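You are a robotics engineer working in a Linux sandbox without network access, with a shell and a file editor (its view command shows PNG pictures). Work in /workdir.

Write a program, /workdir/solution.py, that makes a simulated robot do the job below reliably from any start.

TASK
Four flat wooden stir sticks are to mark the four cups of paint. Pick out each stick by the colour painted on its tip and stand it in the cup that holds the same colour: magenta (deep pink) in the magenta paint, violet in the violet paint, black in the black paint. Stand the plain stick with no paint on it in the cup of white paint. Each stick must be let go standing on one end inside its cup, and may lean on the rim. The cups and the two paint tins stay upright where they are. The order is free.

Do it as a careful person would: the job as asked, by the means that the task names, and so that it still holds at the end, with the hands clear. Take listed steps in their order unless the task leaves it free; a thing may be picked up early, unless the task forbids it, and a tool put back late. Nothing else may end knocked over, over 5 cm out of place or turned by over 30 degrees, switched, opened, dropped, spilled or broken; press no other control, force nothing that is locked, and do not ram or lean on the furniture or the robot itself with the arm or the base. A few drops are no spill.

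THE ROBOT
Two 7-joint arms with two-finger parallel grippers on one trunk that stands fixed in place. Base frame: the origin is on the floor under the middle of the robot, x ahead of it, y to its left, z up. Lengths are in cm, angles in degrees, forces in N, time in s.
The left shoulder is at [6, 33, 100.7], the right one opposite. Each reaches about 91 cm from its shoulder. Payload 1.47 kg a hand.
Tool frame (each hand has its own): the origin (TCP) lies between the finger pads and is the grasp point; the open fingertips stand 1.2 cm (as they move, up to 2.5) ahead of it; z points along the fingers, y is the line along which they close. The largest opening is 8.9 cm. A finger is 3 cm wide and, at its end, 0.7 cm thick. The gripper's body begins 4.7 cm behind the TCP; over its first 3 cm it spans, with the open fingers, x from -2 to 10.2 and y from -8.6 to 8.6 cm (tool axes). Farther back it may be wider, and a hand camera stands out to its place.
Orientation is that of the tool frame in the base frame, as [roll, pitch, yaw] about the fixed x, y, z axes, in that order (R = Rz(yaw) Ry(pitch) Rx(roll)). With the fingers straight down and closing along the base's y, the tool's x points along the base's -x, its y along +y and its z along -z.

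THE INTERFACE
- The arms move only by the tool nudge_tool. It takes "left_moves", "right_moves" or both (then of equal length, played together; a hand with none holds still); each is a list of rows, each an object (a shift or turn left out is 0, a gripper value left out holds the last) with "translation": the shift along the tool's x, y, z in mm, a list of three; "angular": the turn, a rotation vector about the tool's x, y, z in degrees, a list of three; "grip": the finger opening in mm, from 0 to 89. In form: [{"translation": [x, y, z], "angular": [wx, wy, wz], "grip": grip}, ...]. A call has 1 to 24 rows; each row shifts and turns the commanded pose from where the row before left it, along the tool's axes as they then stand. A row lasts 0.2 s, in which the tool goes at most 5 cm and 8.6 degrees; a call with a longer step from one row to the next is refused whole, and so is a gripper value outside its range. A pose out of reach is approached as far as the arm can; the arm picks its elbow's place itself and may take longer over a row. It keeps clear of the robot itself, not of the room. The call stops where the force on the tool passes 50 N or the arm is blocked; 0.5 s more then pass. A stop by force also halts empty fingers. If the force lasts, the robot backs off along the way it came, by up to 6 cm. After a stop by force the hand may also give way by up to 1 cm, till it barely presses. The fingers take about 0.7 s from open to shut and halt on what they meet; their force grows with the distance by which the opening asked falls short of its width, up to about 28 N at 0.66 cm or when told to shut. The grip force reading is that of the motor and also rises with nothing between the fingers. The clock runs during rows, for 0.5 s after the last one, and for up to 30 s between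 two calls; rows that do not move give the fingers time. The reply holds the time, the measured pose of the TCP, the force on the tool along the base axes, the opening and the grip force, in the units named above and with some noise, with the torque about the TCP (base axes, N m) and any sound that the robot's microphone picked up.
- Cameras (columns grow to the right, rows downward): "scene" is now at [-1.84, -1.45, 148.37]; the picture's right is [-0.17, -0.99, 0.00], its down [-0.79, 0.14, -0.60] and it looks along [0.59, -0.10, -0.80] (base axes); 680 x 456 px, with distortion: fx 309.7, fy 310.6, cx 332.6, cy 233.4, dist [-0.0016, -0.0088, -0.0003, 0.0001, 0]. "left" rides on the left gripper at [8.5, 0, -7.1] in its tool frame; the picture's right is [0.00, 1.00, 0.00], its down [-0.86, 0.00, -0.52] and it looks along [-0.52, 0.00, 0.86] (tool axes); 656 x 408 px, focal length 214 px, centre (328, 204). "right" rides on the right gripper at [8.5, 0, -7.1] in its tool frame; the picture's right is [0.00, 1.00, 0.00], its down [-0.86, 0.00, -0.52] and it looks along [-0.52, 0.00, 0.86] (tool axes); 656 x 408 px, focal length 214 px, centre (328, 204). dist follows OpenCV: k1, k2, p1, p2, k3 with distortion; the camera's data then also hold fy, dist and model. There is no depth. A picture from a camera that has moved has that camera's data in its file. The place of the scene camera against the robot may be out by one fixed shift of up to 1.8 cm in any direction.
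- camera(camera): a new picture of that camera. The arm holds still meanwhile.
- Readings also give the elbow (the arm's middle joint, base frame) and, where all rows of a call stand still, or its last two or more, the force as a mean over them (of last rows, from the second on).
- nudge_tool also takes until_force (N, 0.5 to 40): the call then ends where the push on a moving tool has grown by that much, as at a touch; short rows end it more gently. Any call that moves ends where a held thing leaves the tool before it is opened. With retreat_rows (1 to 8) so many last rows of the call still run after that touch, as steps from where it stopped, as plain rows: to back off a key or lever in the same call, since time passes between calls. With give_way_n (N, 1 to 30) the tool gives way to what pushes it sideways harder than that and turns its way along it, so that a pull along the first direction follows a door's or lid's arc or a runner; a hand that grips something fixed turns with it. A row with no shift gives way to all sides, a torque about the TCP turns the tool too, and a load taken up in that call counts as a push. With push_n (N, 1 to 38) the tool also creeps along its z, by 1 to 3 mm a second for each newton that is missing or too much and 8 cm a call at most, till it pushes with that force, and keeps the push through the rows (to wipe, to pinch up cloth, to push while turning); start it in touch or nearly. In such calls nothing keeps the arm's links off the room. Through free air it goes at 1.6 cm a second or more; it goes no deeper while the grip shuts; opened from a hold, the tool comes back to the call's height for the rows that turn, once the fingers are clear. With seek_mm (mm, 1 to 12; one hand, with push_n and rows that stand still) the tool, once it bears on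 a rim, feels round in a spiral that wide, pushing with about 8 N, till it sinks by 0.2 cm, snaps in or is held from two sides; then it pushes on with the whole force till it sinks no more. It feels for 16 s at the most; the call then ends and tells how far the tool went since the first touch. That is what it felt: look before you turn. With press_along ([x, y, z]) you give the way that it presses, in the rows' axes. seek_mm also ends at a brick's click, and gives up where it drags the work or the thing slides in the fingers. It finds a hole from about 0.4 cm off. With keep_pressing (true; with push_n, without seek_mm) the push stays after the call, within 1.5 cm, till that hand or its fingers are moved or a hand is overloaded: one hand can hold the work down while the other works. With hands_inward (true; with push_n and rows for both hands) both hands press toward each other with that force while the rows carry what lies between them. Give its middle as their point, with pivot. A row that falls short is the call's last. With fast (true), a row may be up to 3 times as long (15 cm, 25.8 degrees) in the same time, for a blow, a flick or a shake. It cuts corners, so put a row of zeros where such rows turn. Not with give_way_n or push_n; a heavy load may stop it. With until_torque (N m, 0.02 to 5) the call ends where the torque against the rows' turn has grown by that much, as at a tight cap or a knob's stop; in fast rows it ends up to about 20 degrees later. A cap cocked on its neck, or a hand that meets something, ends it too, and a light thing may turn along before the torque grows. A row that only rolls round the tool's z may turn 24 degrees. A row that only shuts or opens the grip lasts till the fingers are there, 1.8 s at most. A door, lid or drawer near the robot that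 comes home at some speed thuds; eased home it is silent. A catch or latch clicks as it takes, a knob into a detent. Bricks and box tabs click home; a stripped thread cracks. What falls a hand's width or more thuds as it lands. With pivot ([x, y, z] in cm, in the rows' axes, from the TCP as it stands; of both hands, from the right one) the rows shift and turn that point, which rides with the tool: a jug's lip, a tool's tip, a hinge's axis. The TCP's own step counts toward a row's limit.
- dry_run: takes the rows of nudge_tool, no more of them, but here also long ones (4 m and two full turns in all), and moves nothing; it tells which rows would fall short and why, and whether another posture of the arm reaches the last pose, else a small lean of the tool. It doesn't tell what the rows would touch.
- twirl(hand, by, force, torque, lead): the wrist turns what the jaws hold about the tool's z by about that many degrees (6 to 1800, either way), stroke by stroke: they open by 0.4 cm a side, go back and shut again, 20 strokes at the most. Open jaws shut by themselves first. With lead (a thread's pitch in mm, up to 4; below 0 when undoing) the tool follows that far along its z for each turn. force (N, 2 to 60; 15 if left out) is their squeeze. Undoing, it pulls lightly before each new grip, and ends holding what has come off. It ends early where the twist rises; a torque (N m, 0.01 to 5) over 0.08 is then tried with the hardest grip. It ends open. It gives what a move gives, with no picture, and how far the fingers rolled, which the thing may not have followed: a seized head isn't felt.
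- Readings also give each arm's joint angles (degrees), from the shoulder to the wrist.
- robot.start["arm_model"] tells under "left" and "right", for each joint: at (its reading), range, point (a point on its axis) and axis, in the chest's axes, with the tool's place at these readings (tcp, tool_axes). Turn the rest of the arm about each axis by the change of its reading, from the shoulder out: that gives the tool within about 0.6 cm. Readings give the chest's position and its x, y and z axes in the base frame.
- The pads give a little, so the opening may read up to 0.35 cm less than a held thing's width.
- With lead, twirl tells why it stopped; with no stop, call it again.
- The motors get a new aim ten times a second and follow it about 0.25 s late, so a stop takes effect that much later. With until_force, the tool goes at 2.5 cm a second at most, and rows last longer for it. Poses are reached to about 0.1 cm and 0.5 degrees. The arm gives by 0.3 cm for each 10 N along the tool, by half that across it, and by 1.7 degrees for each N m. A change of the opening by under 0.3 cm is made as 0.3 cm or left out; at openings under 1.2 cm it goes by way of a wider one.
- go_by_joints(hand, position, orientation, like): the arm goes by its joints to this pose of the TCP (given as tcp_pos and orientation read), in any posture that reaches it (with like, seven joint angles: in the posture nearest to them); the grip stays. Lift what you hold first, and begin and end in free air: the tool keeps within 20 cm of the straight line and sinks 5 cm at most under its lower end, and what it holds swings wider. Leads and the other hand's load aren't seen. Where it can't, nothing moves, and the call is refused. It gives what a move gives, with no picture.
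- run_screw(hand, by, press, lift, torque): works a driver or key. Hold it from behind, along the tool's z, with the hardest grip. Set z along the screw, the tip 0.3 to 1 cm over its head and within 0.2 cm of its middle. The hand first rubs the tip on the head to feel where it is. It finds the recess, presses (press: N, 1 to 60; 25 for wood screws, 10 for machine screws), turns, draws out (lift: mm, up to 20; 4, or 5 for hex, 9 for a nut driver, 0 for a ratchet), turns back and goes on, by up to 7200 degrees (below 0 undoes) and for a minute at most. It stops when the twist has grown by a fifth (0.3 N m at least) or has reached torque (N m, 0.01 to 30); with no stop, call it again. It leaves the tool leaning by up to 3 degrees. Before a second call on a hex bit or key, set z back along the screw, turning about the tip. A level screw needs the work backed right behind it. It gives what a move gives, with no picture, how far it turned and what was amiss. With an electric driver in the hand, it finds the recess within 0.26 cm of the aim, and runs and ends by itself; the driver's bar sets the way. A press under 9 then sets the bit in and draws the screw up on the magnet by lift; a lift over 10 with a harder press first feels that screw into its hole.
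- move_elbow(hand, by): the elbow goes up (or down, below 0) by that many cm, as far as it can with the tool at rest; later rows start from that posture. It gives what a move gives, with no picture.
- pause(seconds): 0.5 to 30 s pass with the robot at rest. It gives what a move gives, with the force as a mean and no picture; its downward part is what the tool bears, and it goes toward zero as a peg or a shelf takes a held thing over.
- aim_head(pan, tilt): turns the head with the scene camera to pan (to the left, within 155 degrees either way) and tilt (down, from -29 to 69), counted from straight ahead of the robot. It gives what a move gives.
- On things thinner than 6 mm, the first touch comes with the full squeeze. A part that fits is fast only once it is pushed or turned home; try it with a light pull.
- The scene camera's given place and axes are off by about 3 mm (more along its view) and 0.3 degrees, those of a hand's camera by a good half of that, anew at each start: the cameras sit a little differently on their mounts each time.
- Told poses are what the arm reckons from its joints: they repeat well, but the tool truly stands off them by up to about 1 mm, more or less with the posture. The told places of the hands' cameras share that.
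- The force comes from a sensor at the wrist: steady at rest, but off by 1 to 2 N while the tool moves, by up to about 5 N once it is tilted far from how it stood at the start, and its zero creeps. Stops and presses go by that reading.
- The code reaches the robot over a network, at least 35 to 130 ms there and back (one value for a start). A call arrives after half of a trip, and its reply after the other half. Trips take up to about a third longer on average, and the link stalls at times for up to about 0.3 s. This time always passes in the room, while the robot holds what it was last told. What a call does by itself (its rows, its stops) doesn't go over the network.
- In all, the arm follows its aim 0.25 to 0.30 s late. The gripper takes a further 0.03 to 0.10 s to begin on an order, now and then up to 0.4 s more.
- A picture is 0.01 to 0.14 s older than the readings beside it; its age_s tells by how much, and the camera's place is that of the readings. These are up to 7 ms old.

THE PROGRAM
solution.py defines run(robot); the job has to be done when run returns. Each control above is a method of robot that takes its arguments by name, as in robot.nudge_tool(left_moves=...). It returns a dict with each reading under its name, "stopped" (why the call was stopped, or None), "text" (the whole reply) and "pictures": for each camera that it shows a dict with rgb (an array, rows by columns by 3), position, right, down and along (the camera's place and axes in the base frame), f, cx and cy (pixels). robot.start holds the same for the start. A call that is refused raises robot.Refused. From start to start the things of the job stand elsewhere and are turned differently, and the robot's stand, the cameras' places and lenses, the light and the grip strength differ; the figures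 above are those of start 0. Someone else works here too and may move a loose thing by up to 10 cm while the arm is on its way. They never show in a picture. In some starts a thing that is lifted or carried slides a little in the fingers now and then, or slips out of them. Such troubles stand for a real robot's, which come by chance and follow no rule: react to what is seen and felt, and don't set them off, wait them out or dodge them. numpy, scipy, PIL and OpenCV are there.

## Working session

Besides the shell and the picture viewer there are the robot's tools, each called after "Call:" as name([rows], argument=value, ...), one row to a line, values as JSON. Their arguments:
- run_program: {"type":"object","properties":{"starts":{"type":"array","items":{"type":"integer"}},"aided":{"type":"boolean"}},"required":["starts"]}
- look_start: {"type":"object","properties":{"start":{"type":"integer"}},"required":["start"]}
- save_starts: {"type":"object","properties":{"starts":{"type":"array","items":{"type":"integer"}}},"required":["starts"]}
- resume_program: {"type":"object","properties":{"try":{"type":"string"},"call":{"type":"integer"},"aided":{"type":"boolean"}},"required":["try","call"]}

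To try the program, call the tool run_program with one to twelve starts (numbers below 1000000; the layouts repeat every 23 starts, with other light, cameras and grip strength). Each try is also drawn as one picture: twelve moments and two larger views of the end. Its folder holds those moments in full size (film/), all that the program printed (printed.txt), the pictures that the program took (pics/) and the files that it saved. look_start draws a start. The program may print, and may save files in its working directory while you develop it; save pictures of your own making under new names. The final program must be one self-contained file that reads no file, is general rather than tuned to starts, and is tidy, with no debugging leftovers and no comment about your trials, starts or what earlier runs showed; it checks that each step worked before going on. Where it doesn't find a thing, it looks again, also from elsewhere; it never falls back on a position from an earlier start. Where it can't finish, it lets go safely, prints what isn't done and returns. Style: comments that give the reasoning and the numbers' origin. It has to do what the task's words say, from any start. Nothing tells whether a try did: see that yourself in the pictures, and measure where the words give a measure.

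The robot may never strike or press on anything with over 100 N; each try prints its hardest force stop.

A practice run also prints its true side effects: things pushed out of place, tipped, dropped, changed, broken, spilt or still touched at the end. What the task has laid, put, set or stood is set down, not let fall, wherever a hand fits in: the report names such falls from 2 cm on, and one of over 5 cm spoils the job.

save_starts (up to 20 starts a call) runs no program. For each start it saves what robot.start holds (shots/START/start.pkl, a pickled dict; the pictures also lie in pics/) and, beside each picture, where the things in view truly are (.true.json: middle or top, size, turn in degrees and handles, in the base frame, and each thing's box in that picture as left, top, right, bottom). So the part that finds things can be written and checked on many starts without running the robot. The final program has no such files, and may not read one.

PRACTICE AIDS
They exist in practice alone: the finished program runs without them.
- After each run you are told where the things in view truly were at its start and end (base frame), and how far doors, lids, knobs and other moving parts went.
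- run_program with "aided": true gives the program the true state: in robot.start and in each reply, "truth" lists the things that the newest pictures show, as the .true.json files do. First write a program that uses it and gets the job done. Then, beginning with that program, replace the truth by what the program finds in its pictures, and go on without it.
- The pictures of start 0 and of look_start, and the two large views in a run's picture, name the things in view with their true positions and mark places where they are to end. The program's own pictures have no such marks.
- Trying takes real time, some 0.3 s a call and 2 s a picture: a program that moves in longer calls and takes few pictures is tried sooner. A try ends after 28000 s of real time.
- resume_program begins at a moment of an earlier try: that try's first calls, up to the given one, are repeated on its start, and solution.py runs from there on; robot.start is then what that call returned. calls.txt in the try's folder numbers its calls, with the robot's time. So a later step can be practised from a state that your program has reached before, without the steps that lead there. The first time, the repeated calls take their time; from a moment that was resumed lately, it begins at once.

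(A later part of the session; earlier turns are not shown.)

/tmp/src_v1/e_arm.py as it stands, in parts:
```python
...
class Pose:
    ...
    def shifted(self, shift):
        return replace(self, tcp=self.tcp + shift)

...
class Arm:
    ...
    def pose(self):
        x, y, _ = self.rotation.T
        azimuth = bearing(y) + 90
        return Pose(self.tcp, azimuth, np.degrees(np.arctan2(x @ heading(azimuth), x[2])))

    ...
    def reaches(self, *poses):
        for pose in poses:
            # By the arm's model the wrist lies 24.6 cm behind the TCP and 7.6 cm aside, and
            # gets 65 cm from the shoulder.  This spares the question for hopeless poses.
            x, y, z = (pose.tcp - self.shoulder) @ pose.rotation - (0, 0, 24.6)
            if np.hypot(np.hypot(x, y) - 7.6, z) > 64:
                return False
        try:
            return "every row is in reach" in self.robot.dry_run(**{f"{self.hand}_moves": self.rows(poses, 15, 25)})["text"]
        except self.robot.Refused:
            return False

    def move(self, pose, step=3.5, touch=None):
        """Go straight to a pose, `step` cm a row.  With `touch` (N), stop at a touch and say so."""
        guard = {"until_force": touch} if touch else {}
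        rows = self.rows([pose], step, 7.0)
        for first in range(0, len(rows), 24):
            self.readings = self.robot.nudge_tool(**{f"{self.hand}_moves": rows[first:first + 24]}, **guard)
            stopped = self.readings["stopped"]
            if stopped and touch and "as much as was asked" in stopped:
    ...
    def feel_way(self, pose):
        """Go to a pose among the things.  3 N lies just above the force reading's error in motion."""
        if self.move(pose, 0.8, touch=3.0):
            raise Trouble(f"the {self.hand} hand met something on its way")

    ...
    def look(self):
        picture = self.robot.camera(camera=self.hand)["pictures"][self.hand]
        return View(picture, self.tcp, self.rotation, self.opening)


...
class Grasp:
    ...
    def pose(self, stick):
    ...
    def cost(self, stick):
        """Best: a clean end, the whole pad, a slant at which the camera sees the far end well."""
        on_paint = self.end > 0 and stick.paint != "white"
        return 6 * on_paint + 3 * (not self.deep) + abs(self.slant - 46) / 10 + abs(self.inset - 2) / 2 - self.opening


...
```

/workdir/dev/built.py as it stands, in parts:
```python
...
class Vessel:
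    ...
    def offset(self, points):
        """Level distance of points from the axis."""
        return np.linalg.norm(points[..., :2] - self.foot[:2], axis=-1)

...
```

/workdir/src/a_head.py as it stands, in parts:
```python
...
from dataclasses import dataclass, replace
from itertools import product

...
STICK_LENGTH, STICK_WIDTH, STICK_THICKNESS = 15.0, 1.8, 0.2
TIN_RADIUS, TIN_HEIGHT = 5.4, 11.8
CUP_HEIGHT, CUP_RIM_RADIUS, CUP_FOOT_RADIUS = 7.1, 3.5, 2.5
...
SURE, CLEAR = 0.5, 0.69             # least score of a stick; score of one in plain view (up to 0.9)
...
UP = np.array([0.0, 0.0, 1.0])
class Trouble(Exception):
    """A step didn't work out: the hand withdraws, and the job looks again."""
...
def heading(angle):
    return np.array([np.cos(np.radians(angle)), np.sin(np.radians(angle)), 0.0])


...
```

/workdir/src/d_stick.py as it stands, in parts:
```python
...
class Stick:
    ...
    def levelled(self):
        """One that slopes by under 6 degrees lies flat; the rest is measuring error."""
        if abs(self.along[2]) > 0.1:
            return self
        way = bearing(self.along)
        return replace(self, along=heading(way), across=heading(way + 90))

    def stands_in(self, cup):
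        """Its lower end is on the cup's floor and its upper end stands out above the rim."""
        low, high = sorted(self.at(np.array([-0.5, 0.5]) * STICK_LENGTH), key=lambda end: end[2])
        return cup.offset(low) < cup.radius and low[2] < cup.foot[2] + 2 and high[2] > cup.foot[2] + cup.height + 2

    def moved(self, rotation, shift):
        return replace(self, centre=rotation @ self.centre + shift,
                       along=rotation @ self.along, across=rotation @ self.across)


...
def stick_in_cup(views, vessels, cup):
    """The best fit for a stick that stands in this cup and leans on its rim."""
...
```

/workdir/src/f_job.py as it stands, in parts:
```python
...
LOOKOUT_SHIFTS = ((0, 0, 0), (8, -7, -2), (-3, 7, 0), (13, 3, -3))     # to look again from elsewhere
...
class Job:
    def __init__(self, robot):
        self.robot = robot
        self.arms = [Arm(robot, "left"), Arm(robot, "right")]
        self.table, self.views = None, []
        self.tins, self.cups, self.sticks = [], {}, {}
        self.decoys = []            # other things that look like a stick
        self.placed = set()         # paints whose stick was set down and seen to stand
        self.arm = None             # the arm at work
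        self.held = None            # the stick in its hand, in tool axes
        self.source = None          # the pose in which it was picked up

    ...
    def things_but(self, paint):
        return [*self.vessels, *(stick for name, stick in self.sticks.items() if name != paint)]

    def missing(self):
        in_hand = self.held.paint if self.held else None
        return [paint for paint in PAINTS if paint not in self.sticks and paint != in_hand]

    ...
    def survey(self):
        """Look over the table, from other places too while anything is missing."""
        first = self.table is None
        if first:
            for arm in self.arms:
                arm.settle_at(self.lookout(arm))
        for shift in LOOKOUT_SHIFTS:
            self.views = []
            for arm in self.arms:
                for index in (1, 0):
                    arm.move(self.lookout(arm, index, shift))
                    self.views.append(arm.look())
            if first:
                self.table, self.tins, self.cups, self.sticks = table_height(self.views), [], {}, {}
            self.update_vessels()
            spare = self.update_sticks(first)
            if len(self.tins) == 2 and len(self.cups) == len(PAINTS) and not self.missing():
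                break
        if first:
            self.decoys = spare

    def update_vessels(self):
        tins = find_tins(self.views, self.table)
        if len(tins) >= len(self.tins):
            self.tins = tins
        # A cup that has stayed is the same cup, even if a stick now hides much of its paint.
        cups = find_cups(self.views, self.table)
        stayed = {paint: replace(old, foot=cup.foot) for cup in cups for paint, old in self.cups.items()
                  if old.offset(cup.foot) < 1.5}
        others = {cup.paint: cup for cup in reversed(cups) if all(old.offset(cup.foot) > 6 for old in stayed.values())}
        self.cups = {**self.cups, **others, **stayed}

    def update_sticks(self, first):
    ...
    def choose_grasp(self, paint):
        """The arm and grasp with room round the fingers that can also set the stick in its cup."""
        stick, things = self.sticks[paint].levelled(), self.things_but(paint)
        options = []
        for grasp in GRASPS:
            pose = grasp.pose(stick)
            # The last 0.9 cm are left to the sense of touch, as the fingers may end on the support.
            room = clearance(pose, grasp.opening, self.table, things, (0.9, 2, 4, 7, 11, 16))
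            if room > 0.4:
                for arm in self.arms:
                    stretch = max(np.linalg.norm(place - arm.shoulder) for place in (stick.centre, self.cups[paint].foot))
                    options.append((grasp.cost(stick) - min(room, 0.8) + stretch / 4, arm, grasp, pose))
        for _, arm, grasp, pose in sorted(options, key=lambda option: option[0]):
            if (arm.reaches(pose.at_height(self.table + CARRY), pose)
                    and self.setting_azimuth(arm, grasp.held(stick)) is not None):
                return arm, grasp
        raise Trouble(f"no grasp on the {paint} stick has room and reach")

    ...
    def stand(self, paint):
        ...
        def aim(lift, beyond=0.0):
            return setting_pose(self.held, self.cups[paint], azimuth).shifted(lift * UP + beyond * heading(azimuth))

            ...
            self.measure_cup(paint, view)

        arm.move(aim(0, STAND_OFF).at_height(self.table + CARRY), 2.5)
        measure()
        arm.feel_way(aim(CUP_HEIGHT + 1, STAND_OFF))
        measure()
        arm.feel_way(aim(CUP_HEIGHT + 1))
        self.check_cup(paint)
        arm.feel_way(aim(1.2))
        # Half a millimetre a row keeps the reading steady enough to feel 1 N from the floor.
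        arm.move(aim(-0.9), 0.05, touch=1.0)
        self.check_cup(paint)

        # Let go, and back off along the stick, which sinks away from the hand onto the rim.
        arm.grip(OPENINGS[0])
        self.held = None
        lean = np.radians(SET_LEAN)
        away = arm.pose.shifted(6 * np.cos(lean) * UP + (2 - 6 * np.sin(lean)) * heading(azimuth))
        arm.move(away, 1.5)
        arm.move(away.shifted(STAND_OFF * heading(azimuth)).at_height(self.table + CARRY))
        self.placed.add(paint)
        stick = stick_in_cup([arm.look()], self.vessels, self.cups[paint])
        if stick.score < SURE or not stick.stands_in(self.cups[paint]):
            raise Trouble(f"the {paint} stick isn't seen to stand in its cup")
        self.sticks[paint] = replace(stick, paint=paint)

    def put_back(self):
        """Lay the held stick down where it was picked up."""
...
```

View /workdir/dev/m1.png

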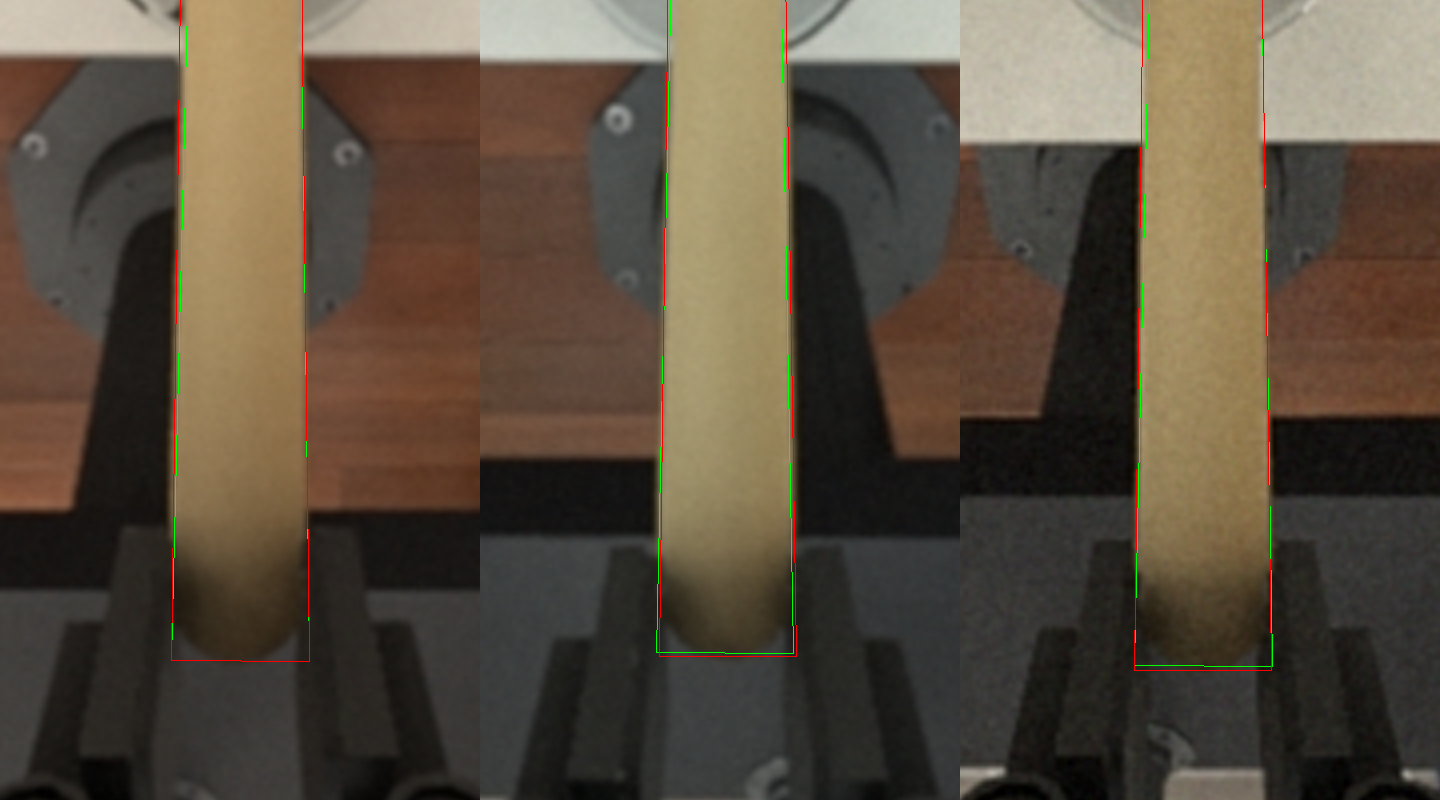

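```bash
cd /workdir && python - <<'EOF'
import re
def sub(f,a,b):
    s=open(f).read(); assert s.count(a)==1,(f,a,s.count(a)); open(f,'w').write(s.replace(a,b))
A,D,E,F='src/a_head.py','src/d_stick.py','src/e_arm.py','src/f_job.py'
sub(A,'from itertools import product','from itertools import cycle, product')

# arm: every call is checked
sub(E,'''        except self.robot.Refused:
            self.move(pose)

    def grip(self, opening):
        self.readings = self.robot.nudge_tool(**{f"{self.hand}_moves": [{"grip": 10 * opening}]})
''','''        except self.robot.Refused:
            self.move(pose)
        if self.readings["stopped"]:
            raise Trouble(self.readings["stopped"])

    def grip(self, opening):
        self.readings = self.robot.nudge_tool(**{f"{self.hand}_moves": [{"grip": 10 * opening}]})
        if self.opening < opening - 0.5:
            raise Trouble(f"the {self.hand} hand didn't open")
''')
sub(E,'''        """Best: a clean end, the whole pad, a slant at which the camera sees the far end well."""
        on_paint = self.end > 0 and stick.paint != "white"
        return 6 * on_paint + 3 * (not self.deep) + abs(self.slant - 46) / 10 + abs(self.inset - 2) / 2 - self.opening
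''','''        """Best: the whole pad, a clean end, a slant at which the camera sees the far end well."""
        on_paint = self.end > 0 and stick.paint != "white"
        return (4 * (not self.deep) + 3 * on_paint
                + abs(self.slant - 46) / 10 + abs(self.inset - 2) / 2 - self.opening)
''')

sub(F,'''        self.decoys = []            # other things that look like a stick
''','''        self.shifts = cycle(LOOKOUT_SHIFTS)
        self.decoys = []            # other things that look like a stick
''')
sub(F,'''        """Look over the table, from other places too while anything is missing."""''',
      '''        """Look over the table, each time from other places, until nothing is missing."""''')
sub(F,'''        for shift in LOOKOUT_SHIFTS:
            self.views = []
''','''        for _ in LOOKOUT_SHIFTS:
            self.views, shift = [], next(self.shifts)
''')
sub(F,'''        others = {cup.paint: cup for cup in reversed(cups) if all(old.offset(cup.foot) > 6 for old in stayed.values())}
        self.cups = {**self.cups, **others, **stayed}
''','''        others = [cup for cup in cups if all(old.offset(cup.foot) > 6 for old in stayed.values())]
        # So is the only cup that has gone, if another one stands within the 10 cm it may be moved.
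        gone = [old for paint, old in self.cups.items() if paint not in stayed]
        if len(gone) == 1:
            others = [replace(gone[0], foot=cup.foot) for cup in others if gone[0].offset(cup.foot) < 12] + others
        self.cups = {**self.cups, **{cup.paint: cup for cup in reversed(others)}, **stayed}
''')
sub(F,'''        stick, things = self.sticks[paint].levelled(), self.things_but(paint)
        options = []
''','''        stick, things = self.sticks[paint].levelled(), self.things_but(paint)
        # Measured heights disagree by up to 0.7 cm: for planning, a flat stick lies right on its support.
        for height in (0, CUP_HEIGHT, TIN_HEIGHT):
            error = stick.centre[2] - STICK_THICKNESS / 2 - self.table - height
            if not stick.along[2] and abs(error) < 0.9:
                stick = replace(stick, centre=stick.centre - error * UP)
        options = []
''')
sub(F,'''        arm.feel_way(aim(1.2))
        # Half a millimetre a row keeps the reading steady enough to feel 1 N from the floor.
        arm.move(aim(-0.9), 0.05, touch=1.0)
''','''        # The cup's floor is known to about 1 cm.  Half a millimetre a row keeps the reading
        # steady enough to feel 1 N from it.
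        arm.feel_way(aim(1.6))
        arm.move(aim(-1.2), 0.05, touch=1.0)
''')
sub(F,'''        self.placed.add(paint)
        stick = stick_in_cup([arm.look()], self.vessels, self.cups[paint])
        if stick.score < SURE or not stick.stands_in(self.cups[paint]):
''','''        self.placed.add(paint)
        # It takes a second view to tell a standing stick from one that lies across the rim.
        above = arm.look()
        arm.move(arm.pose.shifted(12 * heading(90 * arm.side)))
        stick = stick_in_cup([above, arm.look()], self.vessels, self.cups[paint])
        if stick.score < SURE or not stick.stands_in(self.cups[paint]):
''')
EOF
dev/mk.sh
```

```text
1069 solution.py
```

Call:
run_program(starts=[46,47,48,49,50,51,52,53,54,55,56,57], aided=true)

```text
start 46: the program ran to its end; ended at 244 s after 150 calls; force stops 0; side effects: none; picture: runs/014_start46/film.png
truly, at the start (base frame, cm): magenta-tipped stir stick middle [55.0, 31.5, 87.9], turned 0.0 degrees; cup of magenta paint middle [53.3, 17.3, 79.6], turned 77.0 degrees; violet-tipped stir stick middle [53.0, -40.5, 87.9], turned 0.0 degrees; cup of violet paint middle [53.0, -11.7, 79.6], turned -134.0 degrees; black-tipped stir stick middle [55.3, 27.5, 87.9], turned 0.0 degrees; cup of black paint middle [53.0, 3.7, 79.6], turned 136.0 degrees; spare stir stick middle [53.3, -44.5, 87.9], turned 0.0 degrees; cup of white paint middle [53.2, -29.1, 79.6], turned 58.0 degrees; primer tin middle [55.3, 30.0, 81.9], turned -90.0 degrees; wood stain tin middle [53.3, -42.0, 81.9], turned -90.0 degrees
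truly, at the end (base frame, cm): magenta-tipped stir stick middle [50.9, 17.2, 82.4], turned 2.0 degrees; cup of magenta paint middle [53.3, 17.3, 79.6], turned 77.0 degrees; violet-tipped stir stick middle [50.6, -11.7, 82.4], turned 3.0 degrees; cup of violet paint middle [53.0, -11.7, 79.6], turned -134.0 degrees; black-tipped stir stick middle [50.5, 3.8, 82.4], turned 3.0 degrees; cup of black paint middle [53.0, 3.7, 79.6], turned 136.0 degrees; spare stir stick middle [50.7, -29.1, 82.4], turned -1.0 degrees; cup of white paint middle [53.2, -29.1, 79.6], turned 58.0 degrees; primer tin middle [55.3, 30.0, 81.9], turned -90.0 degrees; wood stain tin middle [53.3, -42.0, 81.9], turned -90.0 degrees; spirit level middle [73.5, -61.0, 78.6], turned -90.0 degrees; new canvas middle [81.5, -32.0, 78.0], turned -87.0 degrees

start 47: the program ran to its end; ended at 241 s after 150 calls; force stops 0; side effects: none; picture: runs/014_start47/film.png
truly, at the start (base frame, cm): magenta-tipped stir stick middle [56.7, 35.0, 87.9], turned 0.0 degrees; cup of magenta paint middle [46.5, 16.9, 79.6], turned -41.0 degrees; violet-tipped stir stick middle [54.7, -37.0, 87.9], turned 0.0 degrees; cup of violet paint middle [45.8, -13.2, 79.6], turned 55.0 degrees; black-tipped stir stick middle [57.0, 31.0, 87.9], turned 0.0 degrees; cup of black paint middle [48.8, 2.0, 79.6], turned 167.0 degrees; spare stir stick middle [55.0, -41.0, 87.9], turned 0.0 degrees; cup of white paint middle [53.9, -25.6, 79.6], turned -148.0 degrees; wood stain tin middle [55.0, -38.5, 81.9], turned -90.0 degrees
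truly, at the end (base frame, cm): magenta-tipped stir stick middle [44.1, 17.0, 82.4], turned -2.0 degrees; cup of magenta paint middle [46.5, 16.9, 79.6], turned -41.0 degrees; violet-tipped stir stick middle [43.4, -13.5, 82.4], turned 0.0 degrees; cup of violet paint middle [45.8, -13.2, 79.6], turned 55.0 degrees; black-tipped stir stick middle [46.3, 2.1, 82.4], turned -2.0 degrees; cup of black paint middle [48.8, 2.0, 79.6], turned 167.0 degrees; spare stir stick middle [51.4, -25.6, 82.5], turned 1.0 degrees; cup of white paint middle [53.9, -25.6, 79.6], turned -148.0 degrees; wood stain tin middle [55.0, -38.5, 81.9], turned -90.0 degrees; primer tin middle [57.0, 33.5, 81.9], turned -90.0 degrees; spirit level middle [68.5, -51.0, 78.6], turned -90.0 degrees; sponge middle [81.0, -41.0, 77.6]; flat brush middle [79.0, -58.0, 76.8], turned -90.0 degrees; medium pump middle [85.1, -76.0, 93.9], slid to -0.0 (shut 0.0, open 1.3)
truly, parts that move: paint tray turns from 0 (shut) to 360 (open) degrees: 0 at the start, 0 to 0 on the way, 0 at the end; medium pump slides from 0 (shut) to 13 (open) mm: -0 at the start, -0 to -0 on the way, -0 at the end

start 48: the program ran to its end; ended at 237 s after 150 calls; force stops 0; side effects: none; picture: runs/014_start48/film.png
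truly, at the start (base frame, cm): magenta-tipped stir stick middle [51.6, 41.5, 87.9], turned 0.0 degrees; cup of magenta paint middle [49.4, 27.6, 79.6], turned 109.0 degrees; violet-tipped stir stick middle [49.6, -30.5, 87.9], turned 0.0 degrees; cup of violet paint middle [49.6, -7.3, 79.6], turned 29.0 degrees; black-tipped stir stick middle [51.9, 37.5, 87.9], turned 0.0 degrees; cup of black paint middle [46.4, 6.4, 79.6], turned -12.0 degrees; spare stir stick middle [49.9, -34.5, 87.9], turned 0.0 degrees; cup of white paint middle [44.5, -18.6, 79.6], turned -36.0 degrees; wood stain tin middle [49.9, -32.0, 81.9], turned -90.0 degrees; primer tin middle [51.9, 40.0, 81.9], turned -90.0 degrees
truly, at the end (base frame, cm): magenta-tipped stir stick middle [47.0, 27.8, 82.4], turned -2.0 degrees; cup of magenta paint middle [49.4, 27.6, 79.6], turned 109.0 degrees; violet-tipped stir stick middle [47.2, -7.3, 82.4], turned -2.0 degrees; cup of violet paint middle [49.6, -7.3, 79.6], turned 29.0 degrees; black-tipped stir stick middle [43.9, 6.4, 82.4], turned -2.0 degrees; cup of black paint middle [46.4, 6.4, 79.6], turned -12.0 degrees; spare stir stick middle [42.0, -18.6, 82.4], turned 0.0 degrees; cup of white paint middle [44.5, -18.6, 79.6], turned -36.0 degrees; primer tin middle [51.9, 40.0, 81.9], turned -90.0 degrees; wood stain tin middle [49.9, -32.0, 81.9], turned -90.0 degrees; spirit level middle [68.5, -51.0, 78.6], turned -90.0 degrees; sponge middle [81.0, -41.0, 77.6]; flat brush middle [79.0, -58.0, 76.8], turned -90.0 degrees; medium pump middle [85.1, -76.0, 93.9], slid to -0.0 (shut 0.0, open 1.3)
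truly, parts that move: medium pump slides from 0 (shut) to 13 (open) mm: -0 at the start, -0 to -0 on the way, -0 at the end

start 49: the program ran to its end; ended at 233 s after 149 calls; force stops 0; side effects: none; picture: runs/014_start49/film.png
truly, at the start (base frame, cm): magenta-tipped stir stick middle [66.3, 36.5, 87.9], turned 0.0 degrees; cup of magenta paint middle [57.4, 12.0, 79.6], turned 173.0 degrees; violet-tipped stir stick middle [64.3, -35.5, 87.9], turned 0.0 degrees; cup of violet paint middle [53.2, -8.6, 79.6], turned -52.0 degrees; black-tipped stir stick middle [66.6, 32.5, 87.9], turned 0.0 degrees; cup of black paint middle [55.4, 2.9, 79.6], turned -90.0 degrees; spare stir stick middle [64.6, -39.5, 87.9], turned 0.0 degrees; cup of white paint middle [59.7, -25.9, 79.6], turned 78.0 degrees; wood stain tin middle [64.6, -37.0, 81.9], turned -90.0 degrees
truly, at the end (base frame, cm): magenta-tipped stir stick middle [55.0, 12.0, 82.4], turned 1.0 degrees; cup of magenta paint middle [57.4, 12.0, 79.6], turned 173.0 degrees; violet-tipped stir stick middle [50.8, -8.7, 82.4], turned 0.0 degrees; cup of violet paint middle [53.2, -8.6, 79.6], turned -52.0 degrees; black-tipped stir stick middle [52.9, 2.9, 82.4], turned 0.0 degrees; cup of black paint middle [55.4, 2.9, 79.6], turned -90.0 degrees; spare stir stick middle [57.2, -26.1, 82.5], turned 3.0 degrees; cup of white paint middle [59.7, -25.9, 79.6], turned 78.0 degrees; wood stain tin middle [64.6, -37.0, 81.9], turned -90.0 degrees; primer tin middle [66.6, 35.0, 81.9], turned -90.0 degrees; spirit level middle [73.5, -56.0, 78.6], turned -90.0 degrees; sponge middle [86.0, -46.0, 77.6]
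truly, parts that move: paint tray turns from 0 (shut) to 360 (open) degrees: 0 at the start, 0 to 0 on the way, 0 at the end; dial turns from 0 (shut) to 355 (open) degrees: 0 at the start, 0 to 0 on the way, 0 at the end

start 50: the program ran to its end; ended at 238 s after 149 calls; force stops 0; side effects: none; picture: runs/014_start50/film.png
truly, at the start (base frame, cm): magenta-tipped stir stick middle [56.7, 24.7, 87.9], turned 0.0 degrees; cup of magenta paint middle [46.0, 7.0, 79.6], turned 112.0 degrees; violet-tipped stir stick middle [54.7, -47.3, 87.9], turned 0.0 degrees; cup of violet paint middle [45.2, -17.3, 79.6], turned -15.0 degrees; black-tipped stir stick middle [57.0, 20.7, 87.9], turned 0.0 degrees; cup of black paint middle [50.0, -6.1, 79.6], turned -171.0 degrees; spare stir stick middle [55.0, -51.3, 87.9], turned 0.0 degrees; cup of white paint middle [48.2, -30.4, 79.6], turned 23.0 degrees; wood stain tin middle [55.0, -48.8, 81.9], turned -90.0 degrees; primer tin middle [57.0, 23.2, 81.9], turned -90.0 degrees
truly, at the end (base frame, cm): magenta-tipped stir stick middle [43.6, 7.1, 82.4], turned -2.0 degrees; cup of magenta paint middle [46.0, 7.0, 79.6], turned 112.0 degrees; violet-tipped stir stick middle [42.8, -17.3, 82.4], turned -1.0 degrees; cup of violet paint middle [45.2, -17.3, 79.6], turned -15.0 degrees; black-tipped stir stick middle [47.6, -5.9, 82.4], turned -1.0 degrees; cup of black paint middle [50.0, -6.1, 79.6], turned -171.0 degrees; spare stir stick middle [45.8, -30.4, 82.4], turned 0.0 degrees; cup of white paint middle [48.2, -30.4, 79.6], turned 23.0 degrees; wood stain tin middle [55.0, -48.8, 81.9], turned -90.0 degrees; primer tin middle [57.0, 23.2, 81.9], turned -90.0 degrees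; spirit level middle [68.5, -56.0, 78.6], turned -90.0 degrees; sponge middle [81.0, -46.0, 77.6]; new canvas middle [76.5, -27.0, 78.0], turned -87.0 degrees; flat brush middle [79.0, -63.0, 76.8], turned -90.0 degrees

start 51: the program ran to its end; ended at 239 s after 150 calls; force stops 0; side effects: none; picture: runs/014_start51/film.png
truly, at the start (base frame, cm): magenta-tipped stir stick middle [51.7, 17.7, 87.9], turned 0.0 degrees; cup of magenta paint middle [47.0, 1.2, 79.6], turned -90.0 degrees; violet-tipped stir stick middle [49.7, -54.3, 87.9], turned 0.0 degrees; cup of violet paint middle [43.4, -23.9, 79.6], turned -95.0 degrees; black-tipped stir stick middle [52.0, 13.7, 87.9], turned 0.0 degrees; cup of black paint middle [41.4, -8.3, 79.6], turned 6.0 degrees; spare stir stick middle [50.0, -58.3, 87.9], turned 0.0 degrees; cup of white paint middle [44.2, -39.6, 79.6], turned -25.0 degrees; primer tin middle [52.0, 16.2, 81.9], turned -90.0 degrees; wood stain tin middle [50.0, -55.8, 81.9], turned -90.0 degrees; spirit level middle [63.5, -61.0, 78.6], turned -90.0 degrees; new canvas middle [71.5, -32.0, 78.0], turned -87.0 degrees
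truly, at the end (base frame, cm): magenta-tipped stir stick middle [44.5, 1.2, 82.4], turned 0.0 degrees; cup of magenta paint middle [47.0, 1.2, 79.6], turned -90.0 degrees; violet-tipped stir stick middle [41.0, -23.8, 82.4], turned -1.0 degrees; cup of violet paint middle [43.4, -23.9, 79.6], turned -95.0 degrees; black-tipped stir stick middle [39.0, -8.3, 82.4], turned -1.0 degrees; cup of black paint middle [41.4, -8.3, 79.6], turned 6.0 degrees; spare stir stick middle [41.7, -39.6, 82.5], turned 1.0 degrees; cup of white paint middle [44.2, -39.6, 79.6], turned -25.0 degrees; primer tin middle [52.0, 16.2, 81.9], turned -90.0 degrees; wood stain tin middle [50.0, -55.8, 81.9], turned -90.0 degrees; spirit level middle [63.5, -61.0, 78.6], turned -90.0 degrees; sponge middle [76.0, -51.0, 77.6]; new canvas middle [71.5, -32.0, 78.0], turned -87.0 degrees; paint tray middle [87.5, 25.0, 81.1], turned to 0.0 degrees (shut 0.0, open 360.0); flat brush middle [74.0, -68.0, 76.8], turned -90.0 degrees; dial middle [88.0, -48.0, 80.8], turned to 0.0 degrees (shut 0.0, open 355.0)
truly, parts that move: paint tray turns from 0 (shut) to 360 (open) degrees: 0 at the start, 0 to 0 on the way, 0 at the end; dial turns from 0 (shut) to 355 (open) degrees: 0 at the start, 0 to 0 on the way, 0 at the end

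start 52: the program ran to its end; ended at 234 s after 150 calls; force stops 0; side effects: none; picture: runs/014_start52/film.png
truly, at the start (base frame, cm): magenta-tipped stir stick middle [56.7, 25.1, 87.9], turned 0.0 degrees; cup of magenta paint middle [52.4, 6.0, 79.6], turned 11.0 degrees; violet-tipped stir stick middle [54.7, -46.9, 87.9], turned 0.0 degrees; cup of violet paint middle [50.4, -18.1, 79.6], turned -158.0 degrees; black-tipped stir stick middle [57.0, 21.1, 87.9], turned 0.0 degrees; cup of black paint middle [48.2, -8.0, 79.6], turned 3.0 degrees; spare stir stick middle [55.0, -50.9, 87.9], turned 0.0 degrees; cup of white paint middle [51.1, -28.9, 79.6], turned -97.0 degrees; primer tin middle [57.0, 23.6, 81.9], turned -90.0 degrees; wood stain tin middle [55.0, -48.4, 81.9], turned -90.0 degrees
truly, at the end (base frame, cm): magenta-tipped stir stick middle [50.0, 6.0, 82.4], turned 3.0 degrees; cup of magenta paint middle [52.4, 6.0, 79.6], turned 11.0 degrees; violet-tipped stir stick middle [48.0, -18.0, 82.4], turned -1.0 degrees; cup of violet paint middle [50.5, -18.1, 79.6], turned -158.0 degrees; black-tipped stir stick middle [45.8, -8.2, 82.4], turned 1.0 degrees; cup of black paint middle [48.2, -8.0, 79.6], turned 3.0 degrees; spare stir stick middle [48.6, -28.8, 82.5], turned -1.0 degrees; cup of white paint middle [51.1, -28.9, 79.6], turned -97.0 degrees; wood stain tin middle [55.0, -48.4, 81.9], turned -90.0 degrees; primer tin middle [57.0, 23.6, 81.9], turned -90.0 degrees; spirit level middle [68.5, -56.0, 78.6], turned -90.0 degrees; sponge middle [81.0, -46.0, 77.6]; new canvas middle [76.5, -27.0, 78.0], turned -87.0 degrees; flat brush middle [79.0, -63.0, 76.8], turned -90.0 degrees

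start 53: the program ran to its end; ended at 235 s after 153 calls; force stops 0; side effects: none; picture: runs/014_start53/film.png
truly, at the start (base frame, cm): magenta-tipped stir stick middle [51.7, 23.4, 87.9], turned 0.0 degrees; cup of magenta paint middle [41.0, 8.5, 79.6], turned -64.0 degrees; violet-tipped stir stick middle [49.7, -48.6, 87.9], turned 0.0 degrees; cup of violet paint middle [46.3, -25.3, 79.6], turned -177.0 degrees; black-tipped stir stick middle [52.0, 19.4, 87.9], turned 0.0 degrees; cup of black paint middle [44.5, -5.2, 79.6], turned 66.0 degrees; spare stir stick middle [50.0, -52.6, 87.9], turned 0.0 degrees; cup of white paint middle [49.9, -35.7, 79.6], turned -98.0 degrees; primer tin middle [52.0, 21.9, 81.9], turned -90.0 degrees; wood stain tin middle [50.0, -50.1, 81.9], turned -90.0 degrees
truly, at the end (base frame, cm): magenta-tipped stir stick middle [39.9, 10.6, 82.4], turned -62.0 degrees; cup of magenta paint middle [41.0, 8.5, 79.6], turned -64.0 degrees; violet-tipped stir stick middle [43.9, -25.2, 82.4], turned 0.0 degrees; cup of violet paint middle [46.3, -25.3, 79.6], turned -177.0 degrees; black-tipped stir stick middle [42.0, -5.3, 82.4], turned 0.0 degrees; cup of black paint middle [44.5, -5.2, 79.6], turned 66.0 degrees; spare stir stick middle [47.4, -35.6, 82.5], turned 1.0 degrees; cup of white paint middle [49.9, -35.7, 79.6], turned -98.0 degrees; primer tin middle [52.0, 21.9, 81.9], turned -90.0 degrees; wood stain tin middle [50.0, -50.1, 81.9], turned -90.0 degrees; spirit level middle [63.5, -61.0, 78.6], turned -90.0 degrees; sponge middle [76.0, -51.0, 77.6]; new canvas middle [71.5, -32.0, 78.0], turned -87.0 degrees; paint tray middle [87.5, 25.0, 81.1], turned to 0.0 degrees (shut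 0.0, open 360.0); flat brush middle [74.0, -68.0, 76.8], turned -90.0 degrees; dial middle [88.0, -48.0, 80.8], turned to 0.0 degrees (shut 0.0, open 355.0)
truly, parts that move: paint tray turns from 0 (shut) to 360 (open) degrees: 0 at the start, 0 to 0 on the way, 0 at the end; dial turns from 0 (shut) to 355 (open) degrees: 0 at the start, 0 to 0 on the way, 0 at the end

start 54: the program ran to its end; ended at 235 s after 150 calls; force stops 0; side effects: none; picture: runs/014_start54/film.png
truly, at the start (base frame, cm): magenta-tipped stir stick middle [56.7, 26.9, 87.9], turned 0.0 degrees; cup of magenta paint middle [44.2, 13.8, 79.6], turned -136.0 degrees; violet-tipped stir stick middle [54.7, -45.1, 87.9], turned 0.0 degrees; cup of violet paint middle [45.9, -17.1, 79.6], turned 109.0 degrees; black-tipped stir stick middle [57.0, 22.9, 87.9], turned 0.0 degrees; cup of black paint middle [46.6, 0.4, 79.6], turned 143.0 degrees; spare stir stick middle [55.0, -49.1, 87.9], turned 0.0 degrees; cup of white paint middle [46.3, -34.8, 79.6], turned 101.0 degrees; primer tin middle [57.0, 25.4, 81.9], turned -90.0 degrees
truly, at the end (base frame, cm): magenta-tipped stir stick middle [41.8, 13.7, 82.4], turned 0.0 degrees; cup of magenta paint middle [44.2, 13.8, 79.6], turned -136.0 degrees; violet-tipped stir stick middle [43.5, -17.1, 82.4], turned 1.0 degrees; cup of violet paint middle [45.9, -17.1, 79.6], turned 109.0 degrees; black-tipped stir stick middle [44.1, 0.5, 82.4], turned 0.0 degrees; cup of black paint middle [46.6, 0.4, 79.6], turned 143.0 degrees; spare stir stick middle [43.8, -34.8, 82.4], turned 0.0 degrees; cup of white paint middle [46.3, -34.8, 79.6], turned 101.0 degrees; wood stain tin middle [55.0,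 -46.6, 81.9], turned -90.0 degrees; primer tin middle [57.0, 25.4, 81.9], turned -90.0 degrees; spirit level middle [68.5, -51.0, 78.6], turned -90.0 degrees; sponge middle [81.0, -41.0, 77.6]; flat brush middle [79.0, -58.0, 76.8], turned -90.0 degrees; medium pump middle [85.1, -76.0, 93.9], slid to -0.0 (shut 0.0, open 1.3)
truly, parts that move: medium pump slides from 0 (shut) to 13 (open) mm: -0 at the start, -0 to -0 on the way, -0 at the end

start 55: the program ran to its end; ended at 223 s after 149 calls; force stops 0; side effects: none; picture: runs/014_start55/film.png
truly, at the start (base frame, cm): magenta-tipped stir stick middle [61.7, 22.6, 87.9], turned 0.0 degrees; cup of magenta paint middle [54.6, 6.0, 79.6], turned 4.0 degrees; violet-tipped stir stick middle [59.7, -49.4, 87.9], turned 0.0 degrees; cup of violet paint middle [49.2, -21.0, 79.6], turned -34.0 degrees; black-tipped stir stick middle [62.0, 18.6, 87.9], turned 0.0 degrees; cup of black paint middle [56.7, -5.2, 79.6], turned -162.0 degrees; spare stir stick middle [60.0, -53.4, 87.9], turned 0.0 degrees; cup of white paint middle [49.8, -39.5, 79.6], turned 77.0 degrees; primer tin middle [62.0, 21.1, 81.9], turned -90.0 degrees
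truly, at the end (base frame, cm): magenta-tipped stir stick middle [52.2, 6.1, 82.4], turned -2.0 degrees; cup of magenta paint middle [54.6, 6.0, 79.6], turned 4.0 degrees; violet-tipped stir stick middle [46.7, -21.2, 82.4], turned 2.0 degrees; cup of violet paint middle [49.2, -21.0, 79.6], turned -34.0 degrees; black-tipped stir stick middle [54.7, -6.7, 82.4], turned 38.0 degrees; cup of black paint middle [56.7, -5.2, 79.6], turned -162.0 degrees; spare stir stick middle [47.3, -39.6, 82.4], turned 2.0 degrees; cup of white paint middle [49.8, -39.5, 79.6], turned 77.0 degrees; wood stain tin middle [60.0, -50.9, 81.9], turned -90.0 degrees; primer tin middle [62.0, 21.1, 81.9], turned -90.0 degrees; spirit level middle [73.5, -61.0, 78.6], turned -90.0 degrees; new canvas middle [81.5, -32.0, 78.0], turned -87.0 degrees; sponge middle [86.0, -51.0, 77.6]
truly, parts that move: paint tray turns from 0 (shut) to 360 (open) degrees: 0 at the start, 0 to 0 on the way, 0 at the end

start 56: the program ran to its end; ended at 230 s after 150 calls; force stops 0; side effects: none; picture: runs/014_start56/film.png
truly, at the start (base frame, cm): magenta-tipped stir stick middle [61.7, 26.4, 87.9], turned 0.0 degrees; cup of magenta paint middle [58.9, 7.2, 79.6], turned 16.0 degrees; violet-tipped stir stick middle [59.7, -45.6, 87.9], turned 0.0 degrees; cup of violet paint middle [57.4, -15.3, 79.6], turned -97.0 degrees; black-tipped stir stick middle [62.0, 22.4, 87.9], turned 0.0 degrees; cup of black paint middle [51.7, -6.3, 79.6], turned -179.0 degrees; spare stir stick middle [60.0, -49.6, 87.9], turned 0.0 degrees; cup of white paint middle [48.4, -28.3, 79.6], turned -80.0 degrees; primer tin middle [62.0, 24.9, 81.9], turned -90.0 degrees; wood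 stain tin middle [60.0, -47.1, 81.9], turned -90.0 degrees
truly, at the end (base frame, cm): magenta-tipped stir stick middle [56.5, 7.1, 82.4], turned 0.0 degrees; cup of magenta paint middle [58.9, 7.2, 79.6], turned 16.0 degrees; violet-tipped stir stick middle [55.0, -15.2, 82.4], turned 0.0 degrees; cup of violet paint middle [57.4, -15.3, 79.6], turned -97.0 degrees; black-tipped stir stick middle [49.2, -6.1, 82.4], turned 0.0 degrees; cup of black paint middle [51.7, -6.3, 79.6], turned -179.0 degrees; spare stir stick middle [46.0, -28.3, 82.4], turned 0.0 degrees; cup of white paint middle [48.4, -28.3, 79.6], turned -80.0 degrees; wood stain tin middle [60.0, -47.1, 81.9], turned -90.0 degrees; primer tin middle [62.0, 24.9, 81.9], turned -90.0 degrees; spirit level middle [73.5, -56.0, 78.6], turned -90.0 degrees; sponge middle [86.0, -46.0, 77.6]
truly, parts that move: paint tray turns from 0 (shut) to 360 (open) degrees: 0 at the start, 0 to 0 on the way, 0 at the end

start 57: the program ran to its end; ended at 247 s after 150 calls; force stops 0; side effects: none; picture: runs/014_start57/film.png
truly, at the start (base frame, cm): magenta-tipped stir stick middle [56.7, 26.1, 87.9], turned 0.0 degrees; cup of magenta paint middle [46.2, 8.8, 79.6], turned 41.0 degrees; violet-tipped stir stick middle [54.7, -45.9, 87.9], turned 0.0 degrees; cup of violet paint middle [55.2, -13.8, 79.6], turned 177.0 degrees; black-tipped stir stick middle [57.0, 22.1, 87.9], turned 0.0 degrees; cup of black paint middle [50.1, -3.3, 79.6], turned 43.0 degrees; spare stir stick middle [55.0, -49.9, 87.9], turned 0.0 degrees; cup of white paint middle [46.9, -28.4, 79.6], turned 100.0 degrees; wood stain tin middle [55.0, -47.4, 81.9], turned -90.0 degrees
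truly, at the end (base frame, cm): magenta-tipped stir stick middle [43.8, 8.5, 82.4], turned 1.0 degrees; cup of magenta paint middle [46.2, 8.8, 79.6], turned 41.0 degrees; violet-tipped stir stick middle [52.8, -13.9, 82.4], turned 1.0 degrees; cup of violet paint middle [55.2, -13.8, 79.6], turned 177.0 degrees; black-tipped stir stick middle [47.7, -3.4, 82.4], turned 2.0 degrees; cup of black paint middle [50.1, -3.3, 79.6], turned 43.0 degrees; spare stir stick middle [44.4, -28.5, 82.5], turned 0.0 degrees; cup of white paint middle [46.9, -28.4, 79.6], turned 100.0 degrees; wood stain tin middle [55.0, -47.4, 81.9], turned -90.0 degrees; primer tin middle [57.0, 24.6, 81.9], turned -90.0 degrees; spirit level middle [68.5, -56.0, 78.6], turned -90.0 degrees; sponge middle [81.0, -46.0, 77.6]; new canvas middle [76.5, -27.0, 78.0], turned -87.0 degrees; flat brush middle [79.0, -63.0, 76.8], turned -90.0 degrees
truly, parts that move: paint tray turns from 0 (shut) to 360 (open) degrees: 0 at the start, 0 to 0 on the way, 0 at the end
```

```bash
cd /workdir && grep -E "Looking again|While|Not done|All four|Traceback|REAL" runs/014_*/printed.txt | cut -c1-200; echo; grep -h "^GRASP" runs/014_*/printed.txt | sort | uniq -c; grep -h "touch 1.0" runs/014_*/printed.txt | sed -E 's/.*touch 1.0->([A-Za-z]+).*err \[([^]]*)\].*/\1 \2/' | awk '{print $1,$4}' | tr '\n' ';'; echo; grep -h STOOD runs/014_*/printed.txt | awk '{print $5}' | sort | tr '\n' ' '; echo;  grep -h "  held" runs/014_*/printed.txt | sed -E 's/.*slant ([0-9.]+) .* sc ([0-9.]+) .*/\1:\2/' | tr '\n' ' '; echo; grep -c SURVEY runs/014_*/printed.txt | tr '\n' ' '; grep -h -A4 "^SURVEY" runs/014_*/printed.txt | grep "tilt 5" | awk '{print $3}' | sort | tr '\n' ' '; grep -h "^SURVEY" runs/014_*/printed.txt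 | awk '{print $2}' | tr '\n' ' '
```

```text
runs/014_start46/printed.txt:All four sticks stand in their cups.
runs/014_start46/printed.txt:REAL 478 s
runs/014_start47/printed.txt:All four sticks stand in their cups.
runs/014_start47/printed.txt:REAL 421 s
runs/014_start48/printed.txt:All four sticks stand in their cups.
runs/014_start48/printed.txt:REAL 424 s
runs/014_start49/printed.txt:All four sticks stand in their cups.
runs/014_start49/printed.txt:REAL 403 s
runs/014_start50/printed.txt:All four sticks stand in their cups.
runs/014_start50/printed.txt:REAL 393 s
runs/014_start51/printed.txt:All four sticks stand in their cups.
runs/014_start51/printed.txt:REAL 419 s
runs/014_start52/printed.txt:All four sticks stand in their cups.
runs/014_start52/printed.txt:REAL 421 s
runs/014_start53/printed.txt:All four sticks stand in their cups.
runs/014_start53/printed.txt:REAL 433 s
runs/014_start54/printed.txt:All four sticks stand in their cups.
runs/014_start54/printed.txt:REAL 419 s
runs/014_start55/printed.txt:All four sticks stand in their cups.
runs/014_start55/printed.txt:REAL 415 s
runs/014_start56/printed.txt:All four sticks stand in their cups.
runs/014_start56/printed.txt:REAL 401 s
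runs/014_start57/printed.txt:All four sticks stand in their cups.
runs/014_start57/printed.txt:REAL 432 s

     12 GRASP black left Grasp(end=-1, slant=46, inset=1.8, deep=True, opening=3.3)
     12 GRASP magenta left Grasp(end=-1, slant=46, inset=1.8, deep=True, opening=3.3)
     12 GRASP violet right Grasp(end=-1, slant=46, inset=1.8, deep=True, opening=3.3)
      2 GRASP white right Grasp(end=-1, slant=46, inset=1.8, deep=True, opening=3.3)
     10 GRASP white right Grasp(end=1, slant=46, inset=1.8, deep=True, opening=3.3)
True 0.7;True 0.94;True 0.89;True 0.86;True 1.36;True 1.27;True 1.15;True 1.23;True 0.91;True 0.62;True 0.83;True 0.96;True 1.12;True 0.93;True 1.08;True 2.29;True 1.11;True 1.42;True 1.17;True 1.66;True 1.25;True 1.36;True 1.2;True 1.03;True 0.84;True 0.75;True 0.71;True 0.87;True 1.77;True 1.1;True 1.67;True 1.05;True 0.81;True 0.95;True 0.73;True 0.77;True 1.25;True 1.64;True 1.51;True 1.48;True 1.25;True 0.84;True 0.84;True 1.02;True 0.99;True 0.69;True 1.03;True 0.67;
0.74 0.74 0.74 0.75 0.75 0.75 0.75 0.75 0.75 0.76 0.76 0.76 0.76 0.76 0.76 0.76 0.77 0.77 0.77 0.77 0.77 0.77 0.77 0.77 0.77 0.77 0.77 0.77 0.77 0.77 0.77 0.78 0.78 0.78 0.78 0.78 0.78 0.78 0.78 0.78 0.79 0.79 0.79 0.79 0.79 0.79 0.79 0.79 
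45.3:0.88 44.9:0.89 45.6:0.81 46.1:0.77 45.5:0.86 45.5:0.86 46.2:0.88 46.3:0.90 45.9:0.82 47.0:0.70 45.5:0.88 45.3:0.89 45.8:0.89 45.6:0.89 45.2:0.87 45.2:0.86 47.2:0.75 47.1:0.75 46.4:0.89 45.6:0.88 46.0:0.85 46.4:0.85 45.8:0.88 45.9:0.90 45.3:0.85 45.4:0.66 45.4:0.89 45.2:0.90 45.6:0.88 45.6:0.90 46.1:0.86 46.3:0.86 36.5:0.84 35.9:0.89 43.2:0.80 43.1:0.84 42.4:0.86 42.6:0.86 42.7:0.88 42.7:0.90 45.8:0.89 46.0:0.89 46.3:0.85 46.5:0.84 45.6:0.85 45.6:0.86 45.4:0.89 45.9:0.90 46.3:0.84 45.8:0.82 46.4:0.88 46.4:0.89 46.2:0.86 45.9:0.87 45.4:0.90 45.3:0.90 45.7:0.82 45.9:0.73 45.5:0.89 45.6:0.89 46.4:0.88 46.0:0.89 44.2:0.87 44.1:0.87 42.1:0.76 39.9:0.89 44.8:0.86 42.3:0.85 43.2:0.88 42.8:0.89 46.3:0.85 46.0:0.86 45.6:0.88 45.1:0.89 47.0:0.85 46.9:0.86 46.6:0.90 46.5:0.91 46.7:0.85 47.0:0.85 40.7:0.71 40.0:0.84 41.5:0.86 41.4:0.89 42.6:0.85 42.6:0.86 42.1:0.86 41.9:0.90 45.8:0.89 45.9:0.90 46.2:0.85 46.7:0.80 45.9:0.86 46.2:0.87 45.9:0.90 46.4:0.91 
runs/014_start46/printed.txt:2 runs/014_start47/printed.txt:2 runs/014_start48/printed.txt:2 runs/014_start49/printed.txt:2 runs/014_start50/printed.txt:2 runs/014_start51/printed.txt:2 runs/014_start52/printed.txt:2 runs/014_start53/printed.txt:2 runs/014_start54/printed.txt:2 runs/014_start55/printed.txt:2 runs/014_start56/printed.txt:2 runs/014_start57/printed.txt:2 0.59 0.67 0.68 0.69 0.69 0.70 0.70 0.70 0.71 0.71 0.71 0.71 0.72 0.72 0.72 0.72 0.72 0.73 0.73 0.73 0.73 0.73 0.73 0.73 0.73 0.74 0.74 0.74 0.74 0.74 0.74 0.74 0.74 0.74 0.74 0.74 0.74 0.74 0.75 0.75 0.75 0.75 0.75 0.75 0.75 0.75 0.76 0.76 3 39 3 39 3 39 3 39 3 39 3 39 3 39 3 39 3 39 3 39 3 39 3 39 
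```

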